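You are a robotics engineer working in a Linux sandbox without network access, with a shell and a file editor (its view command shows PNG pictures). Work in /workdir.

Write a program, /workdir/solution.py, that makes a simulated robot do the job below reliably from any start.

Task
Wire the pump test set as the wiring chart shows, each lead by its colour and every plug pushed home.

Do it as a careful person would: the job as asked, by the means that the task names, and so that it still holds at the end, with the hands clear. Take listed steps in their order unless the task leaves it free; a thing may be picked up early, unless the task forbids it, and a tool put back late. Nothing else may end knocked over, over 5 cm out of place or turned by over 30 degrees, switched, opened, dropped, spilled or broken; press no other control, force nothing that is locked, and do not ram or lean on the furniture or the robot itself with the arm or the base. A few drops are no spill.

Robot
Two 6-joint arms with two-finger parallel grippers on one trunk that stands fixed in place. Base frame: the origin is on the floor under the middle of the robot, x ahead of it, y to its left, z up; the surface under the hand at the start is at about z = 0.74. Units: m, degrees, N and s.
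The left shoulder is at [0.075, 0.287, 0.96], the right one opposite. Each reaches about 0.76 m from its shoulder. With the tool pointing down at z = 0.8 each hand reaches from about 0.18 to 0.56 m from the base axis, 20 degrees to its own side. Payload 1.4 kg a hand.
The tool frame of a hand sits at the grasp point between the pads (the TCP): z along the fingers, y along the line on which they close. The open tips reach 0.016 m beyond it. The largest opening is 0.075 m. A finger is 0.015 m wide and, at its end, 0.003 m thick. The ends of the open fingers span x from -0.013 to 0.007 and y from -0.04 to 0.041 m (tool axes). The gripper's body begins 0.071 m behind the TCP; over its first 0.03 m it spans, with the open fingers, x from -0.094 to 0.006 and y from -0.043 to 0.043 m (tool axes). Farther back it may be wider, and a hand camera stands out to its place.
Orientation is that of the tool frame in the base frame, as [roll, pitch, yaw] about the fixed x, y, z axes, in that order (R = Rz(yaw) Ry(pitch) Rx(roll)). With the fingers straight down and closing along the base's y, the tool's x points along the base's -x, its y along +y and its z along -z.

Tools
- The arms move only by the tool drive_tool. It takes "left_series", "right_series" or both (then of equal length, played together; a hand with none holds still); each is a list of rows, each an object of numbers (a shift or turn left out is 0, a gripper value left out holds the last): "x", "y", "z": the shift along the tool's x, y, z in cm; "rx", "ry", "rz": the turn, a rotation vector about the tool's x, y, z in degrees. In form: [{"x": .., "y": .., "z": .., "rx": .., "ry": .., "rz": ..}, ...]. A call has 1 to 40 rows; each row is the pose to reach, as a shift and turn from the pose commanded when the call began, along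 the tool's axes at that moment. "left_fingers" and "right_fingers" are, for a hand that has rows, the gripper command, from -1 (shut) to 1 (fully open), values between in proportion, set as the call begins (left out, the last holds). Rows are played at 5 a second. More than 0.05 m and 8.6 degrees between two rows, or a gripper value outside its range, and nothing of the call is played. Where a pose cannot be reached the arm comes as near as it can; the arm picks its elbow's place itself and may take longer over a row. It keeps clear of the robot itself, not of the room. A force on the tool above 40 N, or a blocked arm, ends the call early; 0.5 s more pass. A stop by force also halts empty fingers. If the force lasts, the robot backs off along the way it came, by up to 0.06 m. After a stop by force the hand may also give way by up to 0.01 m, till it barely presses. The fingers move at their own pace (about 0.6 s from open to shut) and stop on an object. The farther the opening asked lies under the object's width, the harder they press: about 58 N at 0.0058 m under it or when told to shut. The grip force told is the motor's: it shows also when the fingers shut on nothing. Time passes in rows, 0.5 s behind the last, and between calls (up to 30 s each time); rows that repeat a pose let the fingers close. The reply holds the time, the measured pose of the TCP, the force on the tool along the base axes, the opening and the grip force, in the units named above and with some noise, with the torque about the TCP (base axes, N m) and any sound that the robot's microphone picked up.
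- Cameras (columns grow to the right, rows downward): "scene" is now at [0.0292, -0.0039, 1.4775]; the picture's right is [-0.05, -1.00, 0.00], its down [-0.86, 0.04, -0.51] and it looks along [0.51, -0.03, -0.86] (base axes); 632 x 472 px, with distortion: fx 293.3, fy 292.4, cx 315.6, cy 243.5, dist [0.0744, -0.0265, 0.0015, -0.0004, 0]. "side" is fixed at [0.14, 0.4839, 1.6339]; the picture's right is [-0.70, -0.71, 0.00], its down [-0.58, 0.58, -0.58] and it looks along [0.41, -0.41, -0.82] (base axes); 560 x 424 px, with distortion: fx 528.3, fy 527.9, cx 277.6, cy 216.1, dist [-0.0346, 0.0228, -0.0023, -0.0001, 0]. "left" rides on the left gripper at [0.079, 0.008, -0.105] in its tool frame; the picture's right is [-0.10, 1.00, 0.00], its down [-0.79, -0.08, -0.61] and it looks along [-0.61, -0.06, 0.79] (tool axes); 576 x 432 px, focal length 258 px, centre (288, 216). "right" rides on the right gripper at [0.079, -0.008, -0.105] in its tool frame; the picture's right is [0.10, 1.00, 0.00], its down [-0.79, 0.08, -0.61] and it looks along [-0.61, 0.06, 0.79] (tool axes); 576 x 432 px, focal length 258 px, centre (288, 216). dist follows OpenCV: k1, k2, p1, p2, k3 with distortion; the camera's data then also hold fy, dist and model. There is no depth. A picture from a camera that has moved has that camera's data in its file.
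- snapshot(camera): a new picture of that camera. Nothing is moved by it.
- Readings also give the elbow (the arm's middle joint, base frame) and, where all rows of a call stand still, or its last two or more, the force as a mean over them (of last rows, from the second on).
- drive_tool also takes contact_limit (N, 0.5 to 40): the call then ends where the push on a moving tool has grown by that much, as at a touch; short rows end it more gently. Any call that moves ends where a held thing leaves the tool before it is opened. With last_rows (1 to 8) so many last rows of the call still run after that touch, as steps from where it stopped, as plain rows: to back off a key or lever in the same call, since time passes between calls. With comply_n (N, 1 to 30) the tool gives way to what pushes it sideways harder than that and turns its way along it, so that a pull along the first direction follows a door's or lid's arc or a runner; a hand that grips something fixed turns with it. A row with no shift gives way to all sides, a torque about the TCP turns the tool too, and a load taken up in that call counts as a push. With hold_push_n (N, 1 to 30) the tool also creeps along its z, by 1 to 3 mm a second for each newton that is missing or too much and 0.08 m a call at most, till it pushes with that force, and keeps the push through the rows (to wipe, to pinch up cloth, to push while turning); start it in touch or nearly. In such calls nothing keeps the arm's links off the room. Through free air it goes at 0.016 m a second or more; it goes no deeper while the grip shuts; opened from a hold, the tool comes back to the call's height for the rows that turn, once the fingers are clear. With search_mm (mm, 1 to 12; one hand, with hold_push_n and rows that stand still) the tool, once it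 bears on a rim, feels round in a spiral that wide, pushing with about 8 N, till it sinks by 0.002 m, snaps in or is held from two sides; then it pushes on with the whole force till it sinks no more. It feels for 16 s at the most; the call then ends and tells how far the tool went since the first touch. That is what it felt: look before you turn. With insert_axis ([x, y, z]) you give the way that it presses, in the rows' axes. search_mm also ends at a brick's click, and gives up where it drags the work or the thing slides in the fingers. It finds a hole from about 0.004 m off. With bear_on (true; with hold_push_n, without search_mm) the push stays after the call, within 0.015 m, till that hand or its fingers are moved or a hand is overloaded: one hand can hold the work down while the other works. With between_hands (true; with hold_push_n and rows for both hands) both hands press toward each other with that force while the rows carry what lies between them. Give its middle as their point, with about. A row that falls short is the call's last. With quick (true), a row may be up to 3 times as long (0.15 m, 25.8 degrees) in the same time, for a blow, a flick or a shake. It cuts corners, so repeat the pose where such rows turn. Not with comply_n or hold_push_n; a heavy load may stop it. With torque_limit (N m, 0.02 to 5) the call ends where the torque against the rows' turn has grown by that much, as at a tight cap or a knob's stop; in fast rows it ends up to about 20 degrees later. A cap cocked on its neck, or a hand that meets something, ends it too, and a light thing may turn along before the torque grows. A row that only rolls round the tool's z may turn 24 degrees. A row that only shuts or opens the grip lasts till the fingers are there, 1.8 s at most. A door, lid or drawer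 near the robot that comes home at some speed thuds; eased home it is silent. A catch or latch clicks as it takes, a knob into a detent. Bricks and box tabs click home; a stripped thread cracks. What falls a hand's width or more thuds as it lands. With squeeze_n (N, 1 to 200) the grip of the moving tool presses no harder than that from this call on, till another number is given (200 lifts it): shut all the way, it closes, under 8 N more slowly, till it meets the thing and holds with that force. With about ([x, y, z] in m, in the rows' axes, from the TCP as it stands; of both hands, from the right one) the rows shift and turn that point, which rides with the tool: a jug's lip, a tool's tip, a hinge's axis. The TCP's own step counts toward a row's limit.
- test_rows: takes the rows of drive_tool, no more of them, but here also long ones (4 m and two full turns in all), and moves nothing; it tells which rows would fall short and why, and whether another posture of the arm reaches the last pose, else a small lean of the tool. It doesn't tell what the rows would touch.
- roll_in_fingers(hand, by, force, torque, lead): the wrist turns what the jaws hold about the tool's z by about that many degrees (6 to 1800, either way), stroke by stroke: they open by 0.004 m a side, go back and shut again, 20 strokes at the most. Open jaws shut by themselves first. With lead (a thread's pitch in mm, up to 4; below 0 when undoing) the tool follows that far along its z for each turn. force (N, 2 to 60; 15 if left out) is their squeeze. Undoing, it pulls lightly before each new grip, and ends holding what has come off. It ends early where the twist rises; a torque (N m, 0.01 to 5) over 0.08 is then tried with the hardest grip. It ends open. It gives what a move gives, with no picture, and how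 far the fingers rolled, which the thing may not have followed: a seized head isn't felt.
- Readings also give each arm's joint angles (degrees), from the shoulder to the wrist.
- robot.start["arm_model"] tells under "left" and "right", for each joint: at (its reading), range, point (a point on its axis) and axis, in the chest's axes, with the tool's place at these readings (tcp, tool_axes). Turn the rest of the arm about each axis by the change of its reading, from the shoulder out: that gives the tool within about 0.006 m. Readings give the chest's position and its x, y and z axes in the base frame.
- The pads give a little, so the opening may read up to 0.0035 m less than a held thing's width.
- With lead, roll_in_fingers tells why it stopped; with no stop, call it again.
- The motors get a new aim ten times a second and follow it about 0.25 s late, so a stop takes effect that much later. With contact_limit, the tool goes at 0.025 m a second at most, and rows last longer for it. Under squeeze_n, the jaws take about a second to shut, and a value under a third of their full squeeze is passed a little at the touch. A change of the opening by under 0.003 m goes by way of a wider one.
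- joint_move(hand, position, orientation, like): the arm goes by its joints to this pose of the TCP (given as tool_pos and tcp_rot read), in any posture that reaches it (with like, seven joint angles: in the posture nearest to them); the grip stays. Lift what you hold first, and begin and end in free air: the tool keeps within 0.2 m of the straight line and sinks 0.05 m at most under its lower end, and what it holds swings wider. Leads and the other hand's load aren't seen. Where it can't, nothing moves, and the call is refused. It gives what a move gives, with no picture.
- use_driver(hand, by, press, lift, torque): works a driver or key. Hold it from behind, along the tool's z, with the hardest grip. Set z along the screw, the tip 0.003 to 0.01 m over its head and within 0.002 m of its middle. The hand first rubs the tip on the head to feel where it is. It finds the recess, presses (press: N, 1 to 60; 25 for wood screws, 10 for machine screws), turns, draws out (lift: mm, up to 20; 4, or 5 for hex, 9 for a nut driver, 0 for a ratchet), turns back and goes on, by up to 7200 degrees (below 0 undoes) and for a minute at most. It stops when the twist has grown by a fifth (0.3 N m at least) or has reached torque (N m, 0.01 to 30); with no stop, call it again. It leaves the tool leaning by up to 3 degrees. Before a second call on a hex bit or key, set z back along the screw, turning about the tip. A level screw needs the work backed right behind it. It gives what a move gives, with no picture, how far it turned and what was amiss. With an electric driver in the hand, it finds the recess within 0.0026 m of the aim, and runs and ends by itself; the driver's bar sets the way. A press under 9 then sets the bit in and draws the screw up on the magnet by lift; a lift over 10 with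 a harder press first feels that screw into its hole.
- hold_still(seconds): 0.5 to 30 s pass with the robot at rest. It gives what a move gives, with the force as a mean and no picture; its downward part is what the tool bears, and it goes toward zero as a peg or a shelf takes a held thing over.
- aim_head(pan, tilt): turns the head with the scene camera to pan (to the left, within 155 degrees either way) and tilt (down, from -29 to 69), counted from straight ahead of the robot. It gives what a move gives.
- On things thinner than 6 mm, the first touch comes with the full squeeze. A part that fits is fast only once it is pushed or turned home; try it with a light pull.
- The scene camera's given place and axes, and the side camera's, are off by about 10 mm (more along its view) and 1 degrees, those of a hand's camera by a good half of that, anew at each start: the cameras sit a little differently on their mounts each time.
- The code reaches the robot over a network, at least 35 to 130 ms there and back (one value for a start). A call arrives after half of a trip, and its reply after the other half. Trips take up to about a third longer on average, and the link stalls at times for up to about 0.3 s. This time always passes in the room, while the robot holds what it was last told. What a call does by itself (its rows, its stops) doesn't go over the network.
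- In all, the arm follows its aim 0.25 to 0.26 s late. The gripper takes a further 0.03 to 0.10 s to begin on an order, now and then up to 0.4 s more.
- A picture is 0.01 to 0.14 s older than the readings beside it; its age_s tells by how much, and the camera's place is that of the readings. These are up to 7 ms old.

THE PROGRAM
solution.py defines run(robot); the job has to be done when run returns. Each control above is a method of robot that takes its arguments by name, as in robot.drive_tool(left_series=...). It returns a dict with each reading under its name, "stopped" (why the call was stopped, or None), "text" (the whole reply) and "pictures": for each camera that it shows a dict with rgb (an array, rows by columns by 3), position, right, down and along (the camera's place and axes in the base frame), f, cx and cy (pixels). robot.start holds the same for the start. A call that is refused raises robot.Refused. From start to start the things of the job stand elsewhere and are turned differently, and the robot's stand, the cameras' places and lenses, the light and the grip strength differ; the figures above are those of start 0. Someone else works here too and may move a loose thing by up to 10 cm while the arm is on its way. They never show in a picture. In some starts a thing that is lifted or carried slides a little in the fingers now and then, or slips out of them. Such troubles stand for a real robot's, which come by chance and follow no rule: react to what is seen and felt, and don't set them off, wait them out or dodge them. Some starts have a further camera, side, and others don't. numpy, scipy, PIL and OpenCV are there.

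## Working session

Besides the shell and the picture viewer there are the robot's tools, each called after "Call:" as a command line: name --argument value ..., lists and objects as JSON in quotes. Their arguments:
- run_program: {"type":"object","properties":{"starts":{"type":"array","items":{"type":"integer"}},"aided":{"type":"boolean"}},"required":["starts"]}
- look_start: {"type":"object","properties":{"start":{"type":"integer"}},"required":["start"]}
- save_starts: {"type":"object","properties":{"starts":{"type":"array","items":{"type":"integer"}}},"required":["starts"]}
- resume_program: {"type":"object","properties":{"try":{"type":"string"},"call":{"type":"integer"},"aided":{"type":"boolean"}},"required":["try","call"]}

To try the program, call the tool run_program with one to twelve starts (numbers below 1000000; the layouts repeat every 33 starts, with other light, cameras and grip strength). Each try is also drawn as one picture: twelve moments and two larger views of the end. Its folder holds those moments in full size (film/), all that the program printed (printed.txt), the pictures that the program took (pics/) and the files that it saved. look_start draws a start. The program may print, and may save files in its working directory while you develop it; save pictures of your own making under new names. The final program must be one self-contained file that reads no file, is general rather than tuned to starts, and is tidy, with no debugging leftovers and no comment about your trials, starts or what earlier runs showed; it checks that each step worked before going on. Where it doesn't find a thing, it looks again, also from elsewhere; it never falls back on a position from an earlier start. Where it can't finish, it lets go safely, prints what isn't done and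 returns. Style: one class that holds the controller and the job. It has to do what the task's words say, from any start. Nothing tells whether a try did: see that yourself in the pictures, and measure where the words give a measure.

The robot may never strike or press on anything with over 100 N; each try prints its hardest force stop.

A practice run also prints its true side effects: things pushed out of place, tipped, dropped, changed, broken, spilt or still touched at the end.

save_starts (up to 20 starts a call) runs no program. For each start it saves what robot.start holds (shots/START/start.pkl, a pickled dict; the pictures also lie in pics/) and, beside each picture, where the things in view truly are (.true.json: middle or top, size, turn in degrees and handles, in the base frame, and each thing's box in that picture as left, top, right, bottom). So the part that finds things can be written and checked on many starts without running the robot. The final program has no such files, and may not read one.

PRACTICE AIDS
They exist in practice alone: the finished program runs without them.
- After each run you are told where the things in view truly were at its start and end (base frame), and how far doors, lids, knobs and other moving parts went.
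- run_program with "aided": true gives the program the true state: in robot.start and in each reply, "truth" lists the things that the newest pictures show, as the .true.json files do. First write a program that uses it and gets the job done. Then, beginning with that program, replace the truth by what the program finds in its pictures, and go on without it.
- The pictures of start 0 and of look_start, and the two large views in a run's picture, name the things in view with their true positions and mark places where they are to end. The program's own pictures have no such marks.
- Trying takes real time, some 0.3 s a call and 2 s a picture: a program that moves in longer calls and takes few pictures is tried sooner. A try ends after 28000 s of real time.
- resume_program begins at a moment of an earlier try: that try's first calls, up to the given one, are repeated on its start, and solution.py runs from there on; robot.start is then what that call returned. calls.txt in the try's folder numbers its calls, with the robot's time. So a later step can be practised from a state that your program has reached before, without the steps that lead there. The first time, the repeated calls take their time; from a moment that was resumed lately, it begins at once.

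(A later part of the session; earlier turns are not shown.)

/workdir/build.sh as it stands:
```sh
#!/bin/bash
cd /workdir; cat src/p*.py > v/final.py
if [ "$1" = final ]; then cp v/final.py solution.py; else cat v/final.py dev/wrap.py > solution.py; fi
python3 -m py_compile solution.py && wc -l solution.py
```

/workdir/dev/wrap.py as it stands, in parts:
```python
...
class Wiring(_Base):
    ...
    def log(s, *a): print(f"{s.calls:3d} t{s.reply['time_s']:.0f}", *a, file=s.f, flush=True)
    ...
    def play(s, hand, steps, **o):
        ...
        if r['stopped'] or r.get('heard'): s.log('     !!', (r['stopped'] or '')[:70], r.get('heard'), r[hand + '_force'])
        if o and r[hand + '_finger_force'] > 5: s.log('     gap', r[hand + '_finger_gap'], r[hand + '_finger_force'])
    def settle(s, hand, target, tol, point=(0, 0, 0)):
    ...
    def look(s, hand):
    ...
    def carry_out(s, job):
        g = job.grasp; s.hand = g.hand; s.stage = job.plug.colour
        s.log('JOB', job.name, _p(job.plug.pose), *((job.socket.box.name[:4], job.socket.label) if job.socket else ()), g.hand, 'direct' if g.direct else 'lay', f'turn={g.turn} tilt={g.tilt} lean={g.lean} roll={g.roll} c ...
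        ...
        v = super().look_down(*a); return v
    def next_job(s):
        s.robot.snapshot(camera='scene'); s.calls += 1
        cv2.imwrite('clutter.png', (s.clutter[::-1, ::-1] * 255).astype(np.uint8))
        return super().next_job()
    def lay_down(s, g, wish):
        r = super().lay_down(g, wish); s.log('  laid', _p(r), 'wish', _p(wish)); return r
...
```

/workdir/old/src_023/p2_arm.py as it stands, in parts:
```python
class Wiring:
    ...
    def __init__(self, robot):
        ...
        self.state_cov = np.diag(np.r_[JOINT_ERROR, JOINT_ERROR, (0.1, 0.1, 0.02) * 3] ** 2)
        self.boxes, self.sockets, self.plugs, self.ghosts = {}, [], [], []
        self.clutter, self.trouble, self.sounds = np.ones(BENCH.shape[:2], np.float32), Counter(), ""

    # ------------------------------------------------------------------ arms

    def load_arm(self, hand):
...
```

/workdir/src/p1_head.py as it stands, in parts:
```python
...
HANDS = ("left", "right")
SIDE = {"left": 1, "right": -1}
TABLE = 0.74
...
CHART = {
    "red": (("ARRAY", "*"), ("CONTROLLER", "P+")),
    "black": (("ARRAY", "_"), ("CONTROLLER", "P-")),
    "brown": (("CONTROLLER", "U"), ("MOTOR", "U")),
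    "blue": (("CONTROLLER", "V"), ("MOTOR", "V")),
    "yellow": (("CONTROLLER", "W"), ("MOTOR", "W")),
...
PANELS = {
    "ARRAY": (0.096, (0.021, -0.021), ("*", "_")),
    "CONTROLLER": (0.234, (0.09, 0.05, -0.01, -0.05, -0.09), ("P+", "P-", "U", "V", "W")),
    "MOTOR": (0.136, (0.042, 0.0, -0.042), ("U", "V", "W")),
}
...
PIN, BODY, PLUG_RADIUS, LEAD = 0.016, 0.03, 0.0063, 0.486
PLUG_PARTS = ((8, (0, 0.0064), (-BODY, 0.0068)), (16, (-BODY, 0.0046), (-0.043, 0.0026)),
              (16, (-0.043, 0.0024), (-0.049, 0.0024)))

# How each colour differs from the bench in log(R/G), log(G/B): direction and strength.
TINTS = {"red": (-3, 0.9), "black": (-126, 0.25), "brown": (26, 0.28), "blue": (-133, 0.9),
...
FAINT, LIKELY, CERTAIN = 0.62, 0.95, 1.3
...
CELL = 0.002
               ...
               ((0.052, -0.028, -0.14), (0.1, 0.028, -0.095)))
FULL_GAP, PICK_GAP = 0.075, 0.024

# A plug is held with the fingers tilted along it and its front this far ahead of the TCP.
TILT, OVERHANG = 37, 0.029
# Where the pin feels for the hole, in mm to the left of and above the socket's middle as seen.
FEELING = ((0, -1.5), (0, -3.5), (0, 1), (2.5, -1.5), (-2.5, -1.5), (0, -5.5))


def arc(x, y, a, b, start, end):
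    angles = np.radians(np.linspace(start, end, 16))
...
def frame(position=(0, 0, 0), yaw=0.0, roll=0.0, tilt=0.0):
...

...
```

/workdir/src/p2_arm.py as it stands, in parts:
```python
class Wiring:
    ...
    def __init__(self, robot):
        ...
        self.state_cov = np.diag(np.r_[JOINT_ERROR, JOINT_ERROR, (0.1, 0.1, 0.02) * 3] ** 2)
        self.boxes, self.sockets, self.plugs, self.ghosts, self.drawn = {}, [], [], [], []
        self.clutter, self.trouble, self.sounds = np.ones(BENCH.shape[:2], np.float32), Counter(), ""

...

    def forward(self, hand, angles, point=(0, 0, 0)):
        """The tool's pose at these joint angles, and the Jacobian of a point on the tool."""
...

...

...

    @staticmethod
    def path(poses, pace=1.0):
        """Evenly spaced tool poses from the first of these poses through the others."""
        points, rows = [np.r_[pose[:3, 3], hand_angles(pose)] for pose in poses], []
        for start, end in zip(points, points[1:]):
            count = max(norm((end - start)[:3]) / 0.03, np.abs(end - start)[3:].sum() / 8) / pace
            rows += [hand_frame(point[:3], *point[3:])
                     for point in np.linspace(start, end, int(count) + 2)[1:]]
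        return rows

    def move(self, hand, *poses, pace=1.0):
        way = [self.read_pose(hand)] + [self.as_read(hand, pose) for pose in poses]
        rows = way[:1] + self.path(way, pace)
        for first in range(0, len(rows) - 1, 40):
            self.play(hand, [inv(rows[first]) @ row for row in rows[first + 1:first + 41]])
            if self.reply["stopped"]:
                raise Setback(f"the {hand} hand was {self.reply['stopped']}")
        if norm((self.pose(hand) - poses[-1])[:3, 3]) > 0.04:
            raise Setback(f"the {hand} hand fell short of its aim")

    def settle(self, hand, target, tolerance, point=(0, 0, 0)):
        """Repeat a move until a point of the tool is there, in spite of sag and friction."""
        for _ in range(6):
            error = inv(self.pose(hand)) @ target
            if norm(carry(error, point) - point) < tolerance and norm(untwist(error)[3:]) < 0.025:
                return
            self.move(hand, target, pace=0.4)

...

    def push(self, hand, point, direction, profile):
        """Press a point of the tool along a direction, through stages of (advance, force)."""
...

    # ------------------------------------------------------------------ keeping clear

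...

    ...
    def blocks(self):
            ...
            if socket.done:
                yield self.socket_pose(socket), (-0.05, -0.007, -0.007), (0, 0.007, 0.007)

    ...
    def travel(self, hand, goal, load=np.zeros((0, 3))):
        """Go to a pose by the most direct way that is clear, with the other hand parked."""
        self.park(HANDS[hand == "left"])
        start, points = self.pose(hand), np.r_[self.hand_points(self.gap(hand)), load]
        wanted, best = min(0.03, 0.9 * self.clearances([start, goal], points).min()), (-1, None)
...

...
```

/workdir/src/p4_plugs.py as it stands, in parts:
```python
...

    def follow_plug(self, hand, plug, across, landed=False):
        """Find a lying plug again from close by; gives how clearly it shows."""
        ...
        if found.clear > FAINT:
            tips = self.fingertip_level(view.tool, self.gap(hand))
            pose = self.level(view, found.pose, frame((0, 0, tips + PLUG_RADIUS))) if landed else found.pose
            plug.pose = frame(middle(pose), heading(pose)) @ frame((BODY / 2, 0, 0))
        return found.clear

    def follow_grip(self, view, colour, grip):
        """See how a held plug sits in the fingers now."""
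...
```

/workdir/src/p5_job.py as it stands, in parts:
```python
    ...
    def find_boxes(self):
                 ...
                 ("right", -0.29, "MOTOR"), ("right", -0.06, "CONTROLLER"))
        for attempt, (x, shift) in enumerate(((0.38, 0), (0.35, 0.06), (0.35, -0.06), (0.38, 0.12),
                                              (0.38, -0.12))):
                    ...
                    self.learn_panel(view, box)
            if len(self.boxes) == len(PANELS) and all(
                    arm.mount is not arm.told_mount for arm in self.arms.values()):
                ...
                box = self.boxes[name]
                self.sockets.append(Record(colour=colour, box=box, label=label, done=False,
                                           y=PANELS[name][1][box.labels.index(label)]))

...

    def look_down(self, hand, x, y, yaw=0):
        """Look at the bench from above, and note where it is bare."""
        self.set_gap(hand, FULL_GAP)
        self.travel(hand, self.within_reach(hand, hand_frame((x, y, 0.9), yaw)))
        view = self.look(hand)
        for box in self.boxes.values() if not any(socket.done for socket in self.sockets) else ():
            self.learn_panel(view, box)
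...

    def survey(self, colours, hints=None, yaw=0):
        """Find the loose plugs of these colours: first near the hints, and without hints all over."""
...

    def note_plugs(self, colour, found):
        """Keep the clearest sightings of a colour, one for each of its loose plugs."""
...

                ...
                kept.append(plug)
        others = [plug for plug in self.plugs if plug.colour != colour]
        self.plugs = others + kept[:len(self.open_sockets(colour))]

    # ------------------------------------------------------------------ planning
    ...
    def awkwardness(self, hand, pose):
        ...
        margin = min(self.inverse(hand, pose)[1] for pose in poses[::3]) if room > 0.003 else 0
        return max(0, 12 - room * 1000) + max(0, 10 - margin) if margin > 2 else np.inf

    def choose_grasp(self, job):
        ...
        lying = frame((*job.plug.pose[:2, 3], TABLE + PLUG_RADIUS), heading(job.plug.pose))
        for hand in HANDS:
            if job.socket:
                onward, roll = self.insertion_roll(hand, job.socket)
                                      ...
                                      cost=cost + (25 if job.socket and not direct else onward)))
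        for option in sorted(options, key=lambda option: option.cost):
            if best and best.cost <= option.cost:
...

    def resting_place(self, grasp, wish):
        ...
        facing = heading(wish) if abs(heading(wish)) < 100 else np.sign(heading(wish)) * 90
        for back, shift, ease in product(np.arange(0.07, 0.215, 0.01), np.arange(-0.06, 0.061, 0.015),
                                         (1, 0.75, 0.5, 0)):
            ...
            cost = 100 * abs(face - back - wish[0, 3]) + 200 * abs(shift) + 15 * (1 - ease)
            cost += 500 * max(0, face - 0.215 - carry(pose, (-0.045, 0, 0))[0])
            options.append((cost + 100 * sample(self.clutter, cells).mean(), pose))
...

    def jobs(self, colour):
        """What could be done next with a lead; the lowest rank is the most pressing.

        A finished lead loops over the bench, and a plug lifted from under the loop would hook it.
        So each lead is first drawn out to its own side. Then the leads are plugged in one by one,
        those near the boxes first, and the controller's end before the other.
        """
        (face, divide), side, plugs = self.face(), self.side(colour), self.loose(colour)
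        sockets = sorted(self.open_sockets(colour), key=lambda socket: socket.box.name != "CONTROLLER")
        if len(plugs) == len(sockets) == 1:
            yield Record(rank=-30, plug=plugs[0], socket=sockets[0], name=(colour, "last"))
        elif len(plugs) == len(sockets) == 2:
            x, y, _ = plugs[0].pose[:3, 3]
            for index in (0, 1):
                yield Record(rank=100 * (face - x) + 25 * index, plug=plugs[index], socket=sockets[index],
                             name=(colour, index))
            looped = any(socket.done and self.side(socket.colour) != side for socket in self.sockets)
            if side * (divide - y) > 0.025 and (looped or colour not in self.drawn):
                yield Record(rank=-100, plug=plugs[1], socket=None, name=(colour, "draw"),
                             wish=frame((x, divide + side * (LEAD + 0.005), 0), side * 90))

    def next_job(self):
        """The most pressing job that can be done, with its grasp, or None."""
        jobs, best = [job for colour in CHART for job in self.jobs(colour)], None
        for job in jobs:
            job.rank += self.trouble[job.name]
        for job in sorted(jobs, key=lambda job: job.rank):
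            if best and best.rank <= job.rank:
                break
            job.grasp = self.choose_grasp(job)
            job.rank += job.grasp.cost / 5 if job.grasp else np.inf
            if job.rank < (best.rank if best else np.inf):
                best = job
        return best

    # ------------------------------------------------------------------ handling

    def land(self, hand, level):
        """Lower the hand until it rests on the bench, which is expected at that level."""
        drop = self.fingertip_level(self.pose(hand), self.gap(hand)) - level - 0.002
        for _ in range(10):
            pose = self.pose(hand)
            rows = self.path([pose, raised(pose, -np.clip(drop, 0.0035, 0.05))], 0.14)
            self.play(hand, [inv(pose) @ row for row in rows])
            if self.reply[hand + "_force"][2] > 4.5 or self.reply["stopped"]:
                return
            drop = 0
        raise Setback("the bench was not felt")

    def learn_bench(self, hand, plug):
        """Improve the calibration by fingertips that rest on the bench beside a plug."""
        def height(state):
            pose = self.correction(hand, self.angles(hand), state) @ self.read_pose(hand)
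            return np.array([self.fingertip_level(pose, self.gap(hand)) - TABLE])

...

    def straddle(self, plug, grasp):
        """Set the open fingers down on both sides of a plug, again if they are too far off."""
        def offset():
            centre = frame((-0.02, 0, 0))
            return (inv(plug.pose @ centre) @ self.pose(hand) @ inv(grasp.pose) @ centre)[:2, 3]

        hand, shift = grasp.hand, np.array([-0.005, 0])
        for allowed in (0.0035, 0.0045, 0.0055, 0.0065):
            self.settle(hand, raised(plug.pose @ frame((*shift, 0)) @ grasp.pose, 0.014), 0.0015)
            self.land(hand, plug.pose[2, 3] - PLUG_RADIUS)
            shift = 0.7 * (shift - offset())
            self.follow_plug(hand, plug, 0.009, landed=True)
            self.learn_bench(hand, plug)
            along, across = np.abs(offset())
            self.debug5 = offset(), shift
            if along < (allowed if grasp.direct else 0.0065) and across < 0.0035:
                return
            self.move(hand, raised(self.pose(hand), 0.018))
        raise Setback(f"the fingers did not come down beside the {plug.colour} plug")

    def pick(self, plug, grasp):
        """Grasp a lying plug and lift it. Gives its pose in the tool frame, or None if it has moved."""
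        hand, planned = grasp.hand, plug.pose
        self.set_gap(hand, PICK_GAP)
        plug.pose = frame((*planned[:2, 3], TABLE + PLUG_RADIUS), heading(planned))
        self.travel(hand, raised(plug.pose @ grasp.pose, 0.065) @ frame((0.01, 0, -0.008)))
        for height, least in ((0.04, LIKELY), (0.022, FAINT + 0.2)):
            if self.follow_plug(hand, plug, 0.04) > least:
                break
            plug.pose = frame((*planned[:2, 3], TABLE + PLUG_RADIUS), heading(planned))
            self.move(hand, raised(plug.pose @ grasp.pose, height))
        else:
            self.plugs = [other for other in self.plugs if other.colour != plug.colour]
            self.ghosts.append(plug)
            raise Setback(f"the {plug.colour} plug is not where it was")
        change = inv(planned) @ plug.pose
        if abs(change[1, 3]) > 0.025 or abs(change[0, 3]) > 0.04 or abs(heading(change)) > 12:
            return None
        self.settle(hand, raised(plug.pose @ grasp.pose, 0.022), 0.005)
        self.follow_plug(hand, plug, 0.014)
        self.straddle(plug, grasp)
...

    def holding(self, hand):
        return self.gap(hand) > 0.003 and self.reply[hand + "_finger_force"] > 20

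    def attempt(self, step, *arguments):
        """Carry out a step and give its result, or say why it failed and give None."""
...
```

```bash
cd /workdir && grep -h -B1 "inspect [rby]" runs/024_start*/log.txt | grep see | awk '{print $(NF-1)+$NF}' | sort -n | tr '\n' ' '; python3 - <<'E'
def sub(f,a,b):
    s=open(f).read(); assert s.count(a)==1,(f,a,s.count(a)); open(f,'w').write(s.replace(a,b))
def cut(f,a,b,new):
    s=open(f).read(); i=s.index(a); j=s.index(b,i) if b else len(s); open(f,'w').write(s[:i]+new+s[j:])
f='src/p2_arm.py'
cut(f,'        self.boxes, self.sockets','\n    # ----','''        self.boxes, self.sockets, self.plugs, self.ghosts = {}, [], [], []
        self.clutter = np.ones(BENCH.shape[:2], np.float32)
        # The hands that are free, the leads drawn out so far, and what has failed how badly.
        self.hands, self.draws, self.trouble, self.sounds = HANDS, [], Counter(), ""
''')
sub(f,'''    def forward(self''','''    def holding(self, hand):
        return self.gap(hand) > 0.003 and self.reply[hand + "_finger_force"] > 20

    def forward(self''')
cut(f,'    def move(self','    def settle','''    def move(self, hand, *poses, pace=1.0):
        """Move through poses; with a lead in hand in short stretches, in case it catches."""
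        way = [self.read_pose(hand)] + [self.as_read(hand, pose) for pose in poses]
        rows = way[:1] + self.path(way, pace)
        stretch, allowed = (int(2 / pace), 0.035) if self.holding(hand) else (40, 0.055)
        for first in range(0, len(rows) - 1, stretch):
            start, *part = rows[first:first + stretch + 1]
            self.play(hand, [inv(start) @ row for row in part])
            if self.reply["stopped"]:
                raise Setback(f"the {hand} hand met something ({self.reply['stopped']})")
            if norm((self.read_pose(hand) - part[-1])[:3, 3]) > allowed:
                back = self.path([part[-1], self.read_pose(hand)])[:40]
                self.play(hand, [inv(part[-1]) @ row for row in back])
                raise Setback(f"the {hand} hand was held back")

''')
cut(f,'    def push(self','    # ------------------------------------------------------------------ keeping','''    def push(self, hand, point, axes, stages, pace=1.0):
        """Press a point of the tool through stages of (advance, force ahead, leftward, upward)."""
        def aim(stage):
            there = self.inverse(hand, frame(axes[:3, 0] * stage[0]) @ start, angles)[0]
            there = self.pressing(hand, there, point, axes[:3, :3] @ stage[1:])
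            return inv(start) @ self.forward(hand, there)[0]

        angles, steps, stages = self.angles(hand), [], np.array([(0, 0, 0, 0), *stages])
        start = self.forward(hand, angles)[0]
        for stage, following in zip(stages, stages[1:]):
            change = untwist(inv(aim(stage)) @ aim(following)) / pace
            count = max(norm(change[:3]) / 0.043, norm(change[3:]) / 0.135,
                        abs(following[0] - stage[0]) / 0.0025)
            steps += map(aim, np.linspace(stage, following, int(count) + 2)[1:])
        self.play(hand, steps[:40])

''')
sub(f,'''        """Go to a pose by the most direct way that is clear, with the other hand parked."""
        self.park(HANDS[hand == "left"])
''','''        """Go to a pose by the most direct way that is clear, with an idle other hand parked."""
        for other in set(self.hands) - {hand}:
            self.park(other)
''')
f='src/p4_plugs.py'
cut(f,'    @staticmethod\n    def level','    def follow_plug','''    @staticmethod
    def level(view, pose, plane, limits):
        """Slide a seen plug along the line of sight, which tells little, toward its plane."""
        point = carry(pose, GRIP_POINT)
        sight, height = point - view.eye[:3, 3], carry(inv(plane), point)[2]
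        return frame(-sight * np.clip(height, *limits) / (sight @ plane[:3, 2])) @ pose

''')
sub(f,'''            tips = self.fingertip_level(view.tool, self.gap(hand))
            pose = self.level(view, found.pose, frame((0, 0, tips + PLUG_RADIUS))) if landed else found.pose
''','''            plane = frame((0, 0, self.fingertip_level(view.tool, self.gap(hand)) + PLUG_RADIUS))
            pose = self.level(view, found.pose, plane, (-0.002, 0.0007) if landed else (0, 0))
''')
cut(f,'    def follow_grip',None,'''    def follow_grip(self, view, colour, grip, plane):
        """See how a held plug sits in the fingers now; it lies in a known plane of the tool."""
        turns = [frame(tilt=tilt) for tilt in range(-16, 17, 4)]
        found = self.match_plug(view, self.cues(view, colour) * np.float32([0, 1, 1]), view.tool @ grip,
                                doubt((3, 0.4, 2), (2, 3.5, 1.2)), turns, (-0.05, 0, 0.05), 0.008)
        self.debug4 = view, found
        pose = found.pose if found.sharp > 0.3 else view.tool @ grip
        return inv(view.tool) @ self.level(view, pose, view.tool @ plane, (-0.0035, 0.0035))
''')
f='src/p1_head.py'
sub(f,'TILT, OVERHANG = 37, 0.029\n','TILT, OVERHANG, GRIP_POINT = 37, 0.029, (-0.022, 0, 0)\n')
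sub(f,'FEELING = ((0, -1.5), (0, -3.5), (0, 1), (2.5, -1.5), (-2.5, -1.5), (0, -5.5))','FEELING = ((0, -1.5), (0, -1.5), (0, -3.5), (0, 1), (2.5, -1.5), (-2.5, -1.5), (0, -5.5))')

f='src/p5_job.py'
cut(f,'        for attempt, (x, shift)','            if len(self.boxes) ==','''        for again, (x, shift) in enumerate(((0.38, 0), (0.35, 0.06), (0.35, -0.06), (0.38, 0.12),
                                            (0.38, -0.12))):
            for hand, y, expected in spots:
                self.attempt(self.travel, hand, hand_frame((x, y + shift, 0.88), tilt=48))
                view, arm = self.look(hand), self.arms[hand]
                if arm.mount is arm.told_mount and not self.calibrate(view):
                    continue
                self.place(view)
                for name in PANELS if again else [expected]:
                    if name not in self.boxes:
                        self.find_panel(view, name)
                for box in self.boxes.values():
                    self.learn_panel(view, box)
''')
sub(f,'label=label, done=False,','label=label, done=False, out=0,')
sub(f,'''        self.set_gap(hand, FULL_GAP)
        self.travel(hand, self.within_reach(hand, hand_frame((x, y, 0.9), yaw)))
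        view = self.look(hand)
''','''        view = self.look_from(hand, hand_frame((x, y, 0.9), yaw))
''')
sub(f,'''    def look_down(self''','''    def look_from(self, hand, pose):
        """A view with open fingers from a tool pose, or from as near to it as the hand gets."""
        self.set_gap(hand, FULL_GAP)
        self.attempt(self.travel, hand, self.within_reach(hand, pose))
        return self.look(hand)

    def look_down(self''')
cut(f,'    def survey(self','    def note_plugs','''    def survey(self, colours, hints=(), yaw=0, thorough=False):
        """Find the loose plugs of these colours: near the hints first, then all over the bench."""
        (face, divide), side = self.face(), self.side(colours[0])
        rounds = ((0.06, 0.07), (0.18, 0.07), (0.1, 0.45)), ((0.18, 0.27), (0.06, 0.27))
        spots = [(side, np.clip(x + 0.03, face - 0.18, face - 0.06), y) for x, y in hints]
        spots += [(half, face - back, divide + half * out)
                  for places in rounds for half in (side, -side) for back, out in places]
        for half, x, y in spots:
            wanted = [colour for colour in colours if len(self.open_sockets(colour)) > sum(
                plug.clear > CERTAIN for plug in self.loose(colour))]
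            if not wanted and not thorough:
                return
            hand = HANDS[half < 0] if HANDS[half < 0] in self.hands else self.hands[0]
            if SIDE[hand] * (y - divide) > -0.1 or len(self.hands) == 2:
                view = self.look_down(hand, x, y, yaw)
                for colour in wanted:
                    self.note_plugs(colour, self.find_plugs(view, colour))

    def forget(self, *colours):
        self.plugs = [plug for plug in self.plugs if plug.colour not in colours]

''')
sub(f,'''        others = [plug for plug in self.plugs if plug.colour != colour]
        self.plugs = others + kept[:len(self.open_sockets(colour))]
''','''        self.forget(colour)
        self.plugs += kept[:len(self.open_sockets(colour))]
''')
sub(f,'return max(0, 12 - room * 1000) + max(0, 10 - margin) if margin > 2 else np.inf','''across = 150 * max(0, -SIDE[hand] * pose[1, 3] - 0.12)
        return max(0, 18 - 1500 * room) + max(0, 10 - margin) + across if margin > 2 else np.inf''')
cut(f,'        for hand in HANDS:\n            if job.socket:','        for option in sorted(options','''        for hand in self.hands:
            if job.socket:
                onward, roll = self.insertion_roll(hand, job.socket)
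            else:
                onward, roll = 60 * (SIDE[hand] != self.side(job.plug.colour)), 0
            for tilt, lean, turn in product((TILT, 10), (0, -8, 8, -15, 15, -22, 22), (0, -15, 15, 180)):
                direct = bool(job.socket) and tilt == TILT and turn != 180 and abs(lean) < 10 and onward < 100
                kinds = (job.name, hand, direct), (job.name, hand, tilt, turn)
                cost = abs(lean) / 4 + (lean / 10) ** 2 + min(abs(turn), 30) / 4
                cost += 4 * ((tilt == TILT) == (turn == 180)) + sum(self.trouble[kind] for kind in kinds)
                options.append(Record(hand=hand, direct=direct, turn=turn, tilt=tilt, lean=lean, roll=roll,
                                      kinds=kinds, cost=cost + (25 if job.socket and not direct else onward)))
''')
cut(f,'        for back, shift, ease in product','            cost += 500 * max','''        for back, shift, ease in product(np.arange(0.07, 0.215, 0.01), np.arange(-0.15, 0.151, 0.015),
                                         (1, 1.25, 0.75, 0.5, 0)):
            pose = frame((face - back, wish[1, 3] + shift, TABLE + PLUG_RADIUS), facing * ease)
            cells = (carry(pose, patch) - BENCH[0, 0])[None, :, 1::-1] / CELL
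            cost = ((face - back - wish[0, 3]) / 0.03) ** 2 + 200 * abs(shift) + 15 * abs(1 - ease)
''')
cut(f,'    def jobs(self','    # ------------------------------------------------------------------ handling','''    def jobs(self, colour):
        """What could be done next with a lead; the lowest rank is the most pressing.

        A finished lead loops over the bench, and a plug lifted from under the loop would hook it.
        So each lead is first drawn out to its own side. Then the leads are plugged in one by one,
        those near the boxes first, and the controller's end before the other.
        """
        (face, divide), side, plugs = self.face(), self.side(colour), self.loose(colour)
        sockets = sorted(self.open_sockets(colour), key=lambda socket: socket.box.name != "CONTROLLER")
        if not plugs:
            return
        if len(sockets) == 1:
            yield Record(rank=-30, plug=plugs[0], socket=sockets[0], name=(colour, "last"))
            return
        ends = [0, 1] if len(plugs) == 2 else [int(side * plugs[0].pose[1, 0] > 0)]
        x, draws = plugs[0].pose[0, 3], self.draws.count(colour)
        rank = -20 if draws > 1 and self.draws[-1] == colour else 100 * (face - x)
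        for end, plug in zip(ends, plugs):
            yield Record(rank=rank + 25 * end, plug=plug, socket=sockets[end], name=(colour, end))
        lacking = min(end * (LEAD - 0.02) - side * (plug.pose[1, 3] - divide) for end, plug in zip(ends, plugs))
        if ends[-1] and lacking > 0.025 and draws < 4:
            yield Record(rank=-15 + 30 * (face - x - 0.2) * -1, plug=plugs[-1], socket=None, name=(colour, "draw"),
                         wish=frame((x, divide + side * (LEAD + 0.005), 0), side * 90))

    def next_job(self, jobs):
        """The most pressing of these jobs that can be done, with its grasp, or None."""
        best = None
        for job in jobs:
            job.rank += self.trouble[job.name]
        for job in sorted(jobs, key=lambda job: job.rank):
            if best and best.rank <= job.rank:
                break
            job.grasp = self.choose_grasp(job)
            job.rank += job.grasp.cost / 5 if job.grasp else np.inf
            if job.rank < (best.rank if best else np.inf):
                best = job
        return best

''')
sub(f,'rank=-15 + 30 * (face - x - 0.2) * -1,','rank=-9 - 30 * (face - x),')
cut(f,'    def land(self','    def learn_bench','''    def land(self, hand, level):
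        """Lower the fingertips to the bench, expected at that level; tells if they rest on it."""
        def above():
            return self.fingertip_level(self.pose(hand), self.gap(hand)) - level

        for drop in [np.clip(above() - 0.002, 0.0035, 0.05)] + [0.0035] * 10:
            pose = self.pose(hand)
            rows = self.path([pose, raised(pose, -drop)], 0.14)
            self.play(hand, [inv(pose) @ row for row in rows], contact_limit=15)
            if self.reply[hand + "_force"][2] > 4.5 or self.reply["stopped"]:
                return True
            if above() < -0.016:
                self.settle(hand, raised(self.pose(hand), -above()), 0.001)
                return False
        raise Setback(f"the {hand} hand did not get down to the bench")

''')
cut(f,'    def straddle',None,'''    def straddle(self, plug, grasp):
        """Set the open fingers down on both sides of a plug, again if they are too far off."""
        def offset():
            centre = frame(GRIP_POINT)
            return (inv(plug.pose @ centre) @ self.pose(hand) @ inv(grasp.pose) @ centre)[:3, 3]

        hand, shift = grasp.hand, np.array([-0.004, 0])
        for allowed in (0.0035, 0.0045, 0.0055, 0.0065):
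            self.settle(hand, raised(plug.pose @ frame((*shift, 0)) @ grasp.pose, 0.014), 0.0015)
            landed = self.land(hand, plug.pose[2, 3] - PLUG_RADIUS)
            shift = 0.7 * (shift - offset()[:2])
            self.follow_plug(hand, plug, 0.009, landed)
            along, across, height = np.abs(offset())
            self.debug5 = offset(), shift
            if landed and height < 0.001:
                self.learn_bench(hand, plug)
            if along < (allowed if grasp.direct else 0.0065) and across < 0.0035 and height < 0.0055:
                return
            self.move(hand, raised(self.pose(hand), 0.018))
        raise Setback(f"the fingers did not come down beside the {plug.colour} plug")

    def approach(self, plug, grasp):
        """Come over a plug and see it from there. Tells if it lies as the grasp was planned for."""
        hand, planned = grasp.hand, frame((*plug.pose[:2, 3], TABLE + PLUG_RADIUS), heading(plug.pose))
        self.set_gap(hand, PICK_GAP)
        self.travel(hand, raised(planned @ grasp.pose, 0.065) @ frame((0.01, 0, -0.008)))
        for height, least in ((0.04, LIKELY), (0.022, FAINT + 0.2)):
            plug.pose = planned
            if self.follow_plug(hand, plug, 0.04) > least:
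                break
            self.move(hand, raised(planned @ grasp.pose, height))
        else:
            self.forget(plug.colour)
            self.ghosts.append(Record(colour=plug.colour, pose=planned))
            return False
        change = inv(planned) @ plug.pose
        if abs(change[1, 3]) > 0.025 or abs(change[0, 3]) > 0.04 or abs(heading(change)) > 12:
            return False
        self.settle(hand, raised(plug.pose @ grasp.pose, 0.022), 0.005)
        self.follow_plug(hand, plug, 0.014)
        return self.clearances([plug.pose @ grasp.pose], self.hand_points(PICK_GAP))[0] > 0

    def pick(self, plug, grasp):
        """Grasp a lying plug and lift it. Gives its pose in the tool frame, or None if it has moved."""
        if not self.approach(plug, grasp):
            return None
        hand = grasp.hand
        self.straddle(plug, grasp)
        self.set_gap(hand, 0)
        if self.gap(hand) > GRIP_GAPS[1]:
            # A cable is caught beside the plug: grip again just above it.
            self.set_gap(hand, PICK_GAP)
            self.settle(hand, raised(self.pose(hand), 0.0055), 0.001)
            self.set_gap(hand, 0)
        self.forget(plug.colour)
        if not GRIP_GAPS[0] < self.gap(hand) < GRIP_GAPS[1]:
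            self.set_gap(hand, PICK_GAP)
            raise Setback(f"the fingers did not close on the {plug.colour} plug alone")
        lying = inv(self.pose(hand)) @ plug.pose
        self.move(hand, raised(self.pose(hand), 0.06))
        pitch = np.degrees(np.arctan2(lying[2, 0], -lying[0, 0]))
        return frame(lying[:3, 3] * [1, 0, 1]) @ inv(hand_frame((0, 0, 0), tilt=pitch))

    def lay_down(self, grasp, wish):
        """Bring a held plug down on a bare place near a wished one; gives where that is."""
        place, pose = self.resting_place(grasp, wish)
        self.travel(grasp.hand, raised(pose, 0.055))
        self.move(grasp.hand, raised(pose, 0.02), pace=0.5)
        self.land(grasp.hand, TABLE + 0.005)
        return place

    def clear_hand(self, hand):
        """Set down what is held, open the fingers and rise clear of the leads."""
        if self.holding(hand) and self.fingertip_level(self.pose(hand), 0) > TABLE + 0.015:
            self.attempt(self.land, hand, TABLE + 0.005)
        self.set_gap(hand, max(self.gap(hand), PICK_GAP))
        pose = self.pose(hand)
        if pose[2, 3] < TABLE + 0.07:
            self.move(hand, raised(pose, TABLE + 0.085 - pose[2, 3]))

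    # ------------------------------------------------------------------ plugging in

    def see_panel(self, view, box, panel=None):
        """A panel behind the plugs in it: searched for, or followed from a pose that is known."""
        for socket in self.sockets:
            if socket.done and socket.box is box:
                pose = self.box_pose(box) if panel is None else panel
                self.blank(view, carry(pose @ frame((0, socket.y, 0)), corners(*PLUG_BLOCK)))
        if panel is None:
            panel = self.learn_panel(view, box)
            self.debug7 = view, Record(pose=panel, clear=self.debug2[1])
            return panel
        seen, _, share = self.fit_panel(view, box, panel, doubt(3, 1), reaches=(6, 4, 3, 2, 1.5, 1.5))
        self.debug7 = view, Record(pose=seen, clear=share)
        return seen if share > 0.5 else panel

    def wiggle_in(self, hand, tip, panel, force):
        """Push a plug along its pin while leaning to all sides in turn, so that it does not jam."""
        leans = np.sign(force) * 5 * np.array([(0, 1), (1, 0), (0, -1), (-1, 0)])
        self.push(hand, tip, panel, [(0.004, abs(force), *lean) for lean in leans] + [(0.002, 0, 0, 0)])

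    def leave_socket(self, hand):
        self.set_gap(hand, PICK_GAP)
        self.move(hand, raised(self.pose(hand), 0.02, 0.008), raised(self.pose(hand), 0.05, 0.03))

    def insert(self, hand, socket, grip, roll):
        """Bring a held plug to its socket and push it in until it snaps home."""
        def aim(standoff, side=0.0, up=0.0):
            return panel @ frame((-PIN - standoff, socket.y + side, up), roll=roll) @ inv(grip)

        def tip():
            return carry(grip, (PIN, 0, 0))

        def depth():
            return carry(inv(panel) @ self.pose(hand), tip())[0]

        def watch(known):
            if not self.holding(hand):
                raise Setback(f"the {socket.colour} plug slipped out of the fingers")
            view = self.look(hand)
            seen = self.follow_grip(view, socket.colour, grip, inv(grasp) @ frame((0, 0, height)))
            self.blank(view, carry(view.tool @ seen, corners(*PLUG_BLOCK)))
            return self.see_panel(view, socket.box, known), seen

        grasp, heard = self.grasp_pose(), len(self.sounds)
        height = np.clip(carry(grasp @ grip, GRIP_POINT)[2], -0.006, 0.001) - 0.001
        for standoff, side, up in ((0.035, 0, 0.08), (0.06, 0.03, 0.09), (0.06, -0.03, 0.06)):
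            panel = self.box_pose(socket.box)
            self.travel(hand, aim(standoff, side, up), tip()[None])
            panel, grip = watch(None)
            if panel is not None:
                break
        else:
            raise Setback(f"the {socket.box.name} panel was not recognised")
        self.move(hand, aim(0.02, up=0.02))
        for side, up in np.array(FEELING) / 1000:
            self.settle(hand, aim(0.01), 0.003, tip())
            panel, grip = watch(panel)
            self.debug6 = 'grip', (grasp @ grip)[0, 3], np.array([height])
            if not -0.009 < (grasp @ grip)[0, 3] < 0.011:
                break
            self.settle(hand, aim(0.006, side, up), 0.0012, tip())
            self.debug6 = 'before', depth(), carry(inv(panel) @ self.pose(hand), tip())[1:] - [socket.y, 0]
            self.push(hand, tip(), panel, [(advance, force, 0, 0) for advance, force in PROBE], 0.6)
            self.debug6 = 'felt', depth(), carry(inv(panel) @ self.pose(hand), tip())[1:] - [socket.y, 0]
            for force, least in ((24, 0.003), (-29, 0.006), (32, 0.008), (-32, 0.009)):
                if "snap" not in self.sounds[heard:] and depth() > least:
                    self.wiggle_in(hand, tip(), panel, force)
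                    self.debug6 = force, depth(), carry(inv(panel) @ self.pose(hand), tip())[1:] - [socket.y, 0]
            if "snap" in self.sounds[heard:]:
                socket.done, socket.out = True, 0
                self.wiggle_in(hand, tip(), panel, -20)
                self.debug6 = 'seated', depth(), carry(inv(panel) @ self.pose(hand), tip())[1:] - [socket.y, 0]
                return self.leave_socket(hand)
            back = max(depth(), 0) + 0.012
            if depth() < 0.007:
                # The pin stands on the panel, which tells where along the line of sight it is.
                height += 0.25 * np.clip(depth() - 0.0015, -0.01, 0.004)
            self.push(hand, tip(), panel, ((-back / 2, -8, 0, 0), (-back, 0, 0, 0)))
        self.move(hand, aim(0.035, up=0.03))
        raise Setback(f"the {socket.colour} plug did not go into its socket")

    def inspect(self, box):
        """See from above how far each plug stands out of a box; a socket without one is open again."""
        x, y, _ = self.box_pose(box)[:3, 3]
        doubtful = [socket for socket in self.sockets if socket.box is box and socket.done]
        for back, shift in ((0.075, 0), (0.06, 0.05), (0.09, -0.05)):
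            if not doubtful:
                return
            hand = HANDS[int(y < self.face()[1])]
            view = self.look_from(hand, hand_frame((x - back, y + shift, 0.9), tilt=10))
            panel = self.spot_panel(view, box)
            for socket in list(doubtful):
                home = (panel[0] if panel else self.box_pose(box)) @ frame((0, socket.y, 0))
                cov = doubt((8, 1, 0.5) if panel else 8, (20, 2, 2))
                found = self.match_plug(view, self.cues(view, socket.colour), home, cov, [np.eye(4)], [0], 0.016)
                self.debug4 = view, found
                self.debug8 = socket.colour, bool(panel), ((inv(home) @ found.pose)[:3, 3] * 1000).round(1)
                if found.clear > FAINT + 0.2:
                    socket.out = -(inv(home) @ found.pose)[0, 3] if panel else 0
                    doubtful.remove(socket)
        for socket in doubtful:
            socket.done = False

    def reseat(self, socket):
        """Take hold of a plug that has come partly out of its socket, and push it home again."""
        _, roll, hand = min((*self.insertion_roll(hand, socket), hand) for hand in HANDS)
        grasp = self.grasp_pose()
        held = frame((-socket.out, socket.y, 0), roll=roll) @ grasp
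        self.set_gap(hand, PICK_GAP)
        self.travel(hand, raised(self.box_pose(socket.box) @ held, 0.07, 0.04))
        panel = self.see_panel(self.look(hand), socket.box)
        if panel is None:
            raise Setback(f"the {socket.box.name} panel was not recognised")
        self.settle(hand, raised(panel @ held, 0.022, 0.008), 0.002)
        panel = self.see_panel(self.look(hand), socket.box, panel)
        self.settle(hand, panel @ held, 0.0015)
        self.set_gap(hand, 0)
        for force in (24, -29, 32) if GRIP_GAPS[0] < self.gap(hand) < GRIP_GAPS[1] else ():
            self.wiggle_in(hand, carry(inv(grasp), (PIN, 0, 0)), panel, force)
            self.debug6 = force, (inv(panel) @ self.pose(hand) @ inv(grasp))[0, 3], np.zeros(1)
            if "snap" in str(self.reply.get("heard")):
                break
        self.leave_socket(hand)

    # ------------------------------------------------------------------ the job

    def attempt(self, step, *arguments):
        """Carry out a step and give its result, or say why it failed and give False."""
        try:
            return step(*arguments)
        except Setback as setback:
            print(f"Setback: {setback}.")
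            return False

    def carry_out(self, job):
        """Take a plug to its socket or to a better place, and find what is then loose of its lead."""
        plug, grasp, colour, hand = job.plug, job.grasp, job.plug.colour, job.grasp.hand
        others = [other.pose[:2, 3] for other in self.loose(colour) if other is not plug]
        grip = self.attempt(self.pick, plug, grasp)
        self.trouble[job.name] += 3 if grip is None else 9
        if grip is False:
            self.trouble.update(dict(zip(grasp.kinds, (7, 5))))
        elif grip is not None and grasp.direct:
            self.attempt(self.insert, hand, job.socket, grip, grasp.roll)
        done, laid = bool(job.socket) and job.socket.done, False
        for wish in (plug.pose if job.socket else job.wish, plug.pose):
            if laid is False and self.holding(hand) and not done:
                laid = self.attempt(self.lay_down, grasp, wish)
        if laid is not False and not job.socket:
            if colour in self.draws and len(self.hands) == 2 and SIDE[hand] == self.side(colour):
                self.pull_apart(hand)
            self.draws.append(colour)
        self.attempt(self.clear_hand, hand)
        place = self.socket_pose(job.socket) if done else plug.pose if laid is False else laid
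        reach = 0.36 if done else 0.46
        hints = [(x, np.clip(y, place[1, 3] - reach, place[1, 3] + reach)) for x, y in others]
        self.survey([colour], ([] if done else [middle(place)[:2]]) + hints)

    def pull_apart(self, hand):
        """While a hand holds a lead that was dragged before, draw those of the other side off it."""
        colours = [colour for colour in CHART
                   if self.side(colour) != SIDE[hand] and len(self.open_sockets(colour)) == 2]
        if colours:
            self.hands = (HANDS[hand == "left"],)
            self.forget(*colours)
            self.survey(colours)
            self.draw_out(colours)
            self.hands = HANDS

    def draw_out(self, colours):
        """Draw these leads out to their own sides; tells if any was handled."""
        for count in range(2 * len(colours) + 1):
            job = self.next_job([job for colour in colours for job in self.jobs(colour) if not job.socket])
            if not job:
                break
            self.carry_out(job)
        return count > 0

    def plug_in(self):
        """Do one job after another; where none is left but a socket is open, search anew."""
        searches = [-20, 20, 0]
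        for _ in range(30):
            missing = [colour for colour in CHART if self.open_sockets(colour)]
            job = self.next_job([job for colour in missing for job in self.jobs(colour)])
            if job:
                self.carry_out(job)
            elif missing and searches:
                self.forget(*missing)
                self.survey(missing, yaw=searches.pop())
            else:
                break

    def wire(self):
        self.find_boxes()
        self.survey(list(CHART), thorough=True)
        for _ in range(3):
            if self.draw_out(list(CHART)):
                self.forget(*CHART)
                self.survey(list(CHART))
        for allowed in (0.0017, 0.0023, 0.003, 0.003):
            self.plug_in()
            for box in self.boxes.values():
                self.inspect(box)
            proud = [socket for socket in self.sockets if socket.done and socket.out > allowed]
            if not proud and all(socket.done for socket in self.sockets):
                return True
            for socket in proud:
                self.attempt(self.reseat, socket)
        return False

    def work(self):
        finished, self.hands = self.attempt(self.wire), HANDS
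        for step, hand in product((self.clear_hand, self.park), HANDS):
            self.attempt(step, hand)
        if finished:
            print("All five leads are plugged in as the chart shows.")
        elif not self.sockets:
            print("Not done: no lead is plugged in.")
        for socket in self.sockets:
            if not finished and (not socket.done or socket.out > 0.003):
                label = socket.label.replace("*", "+").replace("_", "-")
                print(f"Not done: the {socket.colour} plug is not home in {socket.box.name} {label}.")


def run(robot):
    Wiring(robot).work()
''')
f='src/p1_head.py'
sub(f,'FULL_GAP, PICK_GAP = 0.075, 0.024\n','FULL_GAP, PICK_GAP, GRIP_GAPS = 0.075, 0.024, (0.009, 0.0138)\n')
sub(f,'''              (16, (-0.043, 0.0024), (-0.049, 0.0024)))
''','''              (16, (-0.043, 0.0024), (-0.049, 0.0024)))
PLUG_BLOCK = (-0.05, -0.007, -0.007), (0.002, 0.007, 0.007)
''')
sub(f,'(0, -5.5))\n','''(0, -5.5))
# The push that feels for it, as (advance, force).
PROBE = ((0.007, 1), (0.011, 5), (0.016, 10), (0.017, 16), (0.017, 16), (0.014, 0))
''')
sub('src/p2_arm.py','(-0.05, -0.007, -0.007), (0, 0.007, 0.007)','*PLUG_BLOCK')
f='dev/wrap.py'
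sub(f,'''    def next_job(s):
        s.robot.snapshot(camera='scene'); s.calls += 1
        cv2.imwrite('clutter.png', (s.clutter[::-1, ::-1] * 255).astype(np.uint8))
        return super().next_job()
''','''    def pull_apart(s, hand):
        s.log('HOLD', hand); super().pull_apart(hand); s.log('RELEASE', hand); s.hand = hand
    def reseat(s, k):
        s.log('RESEAT', k.colour, k.box.name, k.out); s.stage = k.colour; s.hand = min((*s.insertion_roll(h, k), h) for h in HANDS)[2]; super().reseat(k)
    def approach(s, p, g):
        r = super().approach(p, g)
        if not r: s.log('  >> Setback: the', p.colour, 'plug is not as planned')
        return r
''')
sub(f,"        g = job.grasp; s.hand","        s.robot.snapshot(camera='scene'); s.calls += 1\n        g = job.grasp; s.hand")
sub(f,"        if o and r[hand + '_finger_force'] > 5:","        if 'reach' in r['text'] or 'short' in r['text']: s.log('     text', [l[:150] for l in r['text'].split(chr(10)) if 'reach' in l or 'short' in l])\n        if hand + '_fingers' in o and r[hand + '_finger_force'] > 5:")
E
./build.sh; sed -n '/def choose_grasp/,/def jobs/p' src/p5_job.py | tail -24
```

```text
1.06 1.14 1.16 1.19 1.21 1.21 1.23 1.4 1.43 1.45 1.45 1.46 1.47 1.51 1.51 1.51 1.52 1.54 1.54 1.55 1.55 1.55 1.55 1.56 1.56 1.57 1.57 1.58 1.58 1.58 1.59 1.59 1.62 1.62 1.65 1.68 1.68 1536 solution.py
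        """A bare place near a wished one where a plug can be laid down and taken up again."""
        face, options = self.face()[0], []
        patch = np.mgrid[-0.07:0.03:0.003, -0.024:0.025:0.003, 0:1].reshape(3, -1).T
        facing = heading(wish) if abs(heading(wish)) < 100 else np.sign(heading(wish)) * 90
        for back, shift, ease in product(np.arange(0.07, 0.215, 0.01), np.arange(-0.15, 0.151, 0.015),
                                         (1, 1.25, 0.75, 0.5, 0)):
            pose = frame((face - back, wish[1, 3] + shift, TABLE + PLUG_RADIUS), facing * ease)
            cells = (carry(pose, patch) - BENCH[0, 0])[None, :, 1::-1] / CELL
            cost = ((face - back - wish[0, 3]) / 0.03) ** 2 + 200 * abs(shift) + 15 * abs(1 - ease)
            cost += 500 * max(0, face - 0.215 - carry(pose, (-0.045, 0, 0))[0])
            options.append((cost + 100 * sample(self.clutter, cells).mean(), pose))
        held, best = self.grasp_pose(180 * (grasp.turn == 180), 0, grasp.tilt), (np.inf, None)
        for cost, pose in sorted(options, key=lambda option: option[0]):
            if cost >= best[0]:
                break
            cost += self.awkwardness(grasp.hand, pose @ held) + min(
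                self.awkwardness(hand, pose @ self.grasp_pose()) for hand in HANDS)
            if cost < best[0]:
                best = cost, pose
        if best[1] is None:
            raise Setback("there is no place to lay the plug down")
        return best[1], best[1] @ held

    def jobs(self, colour):
```

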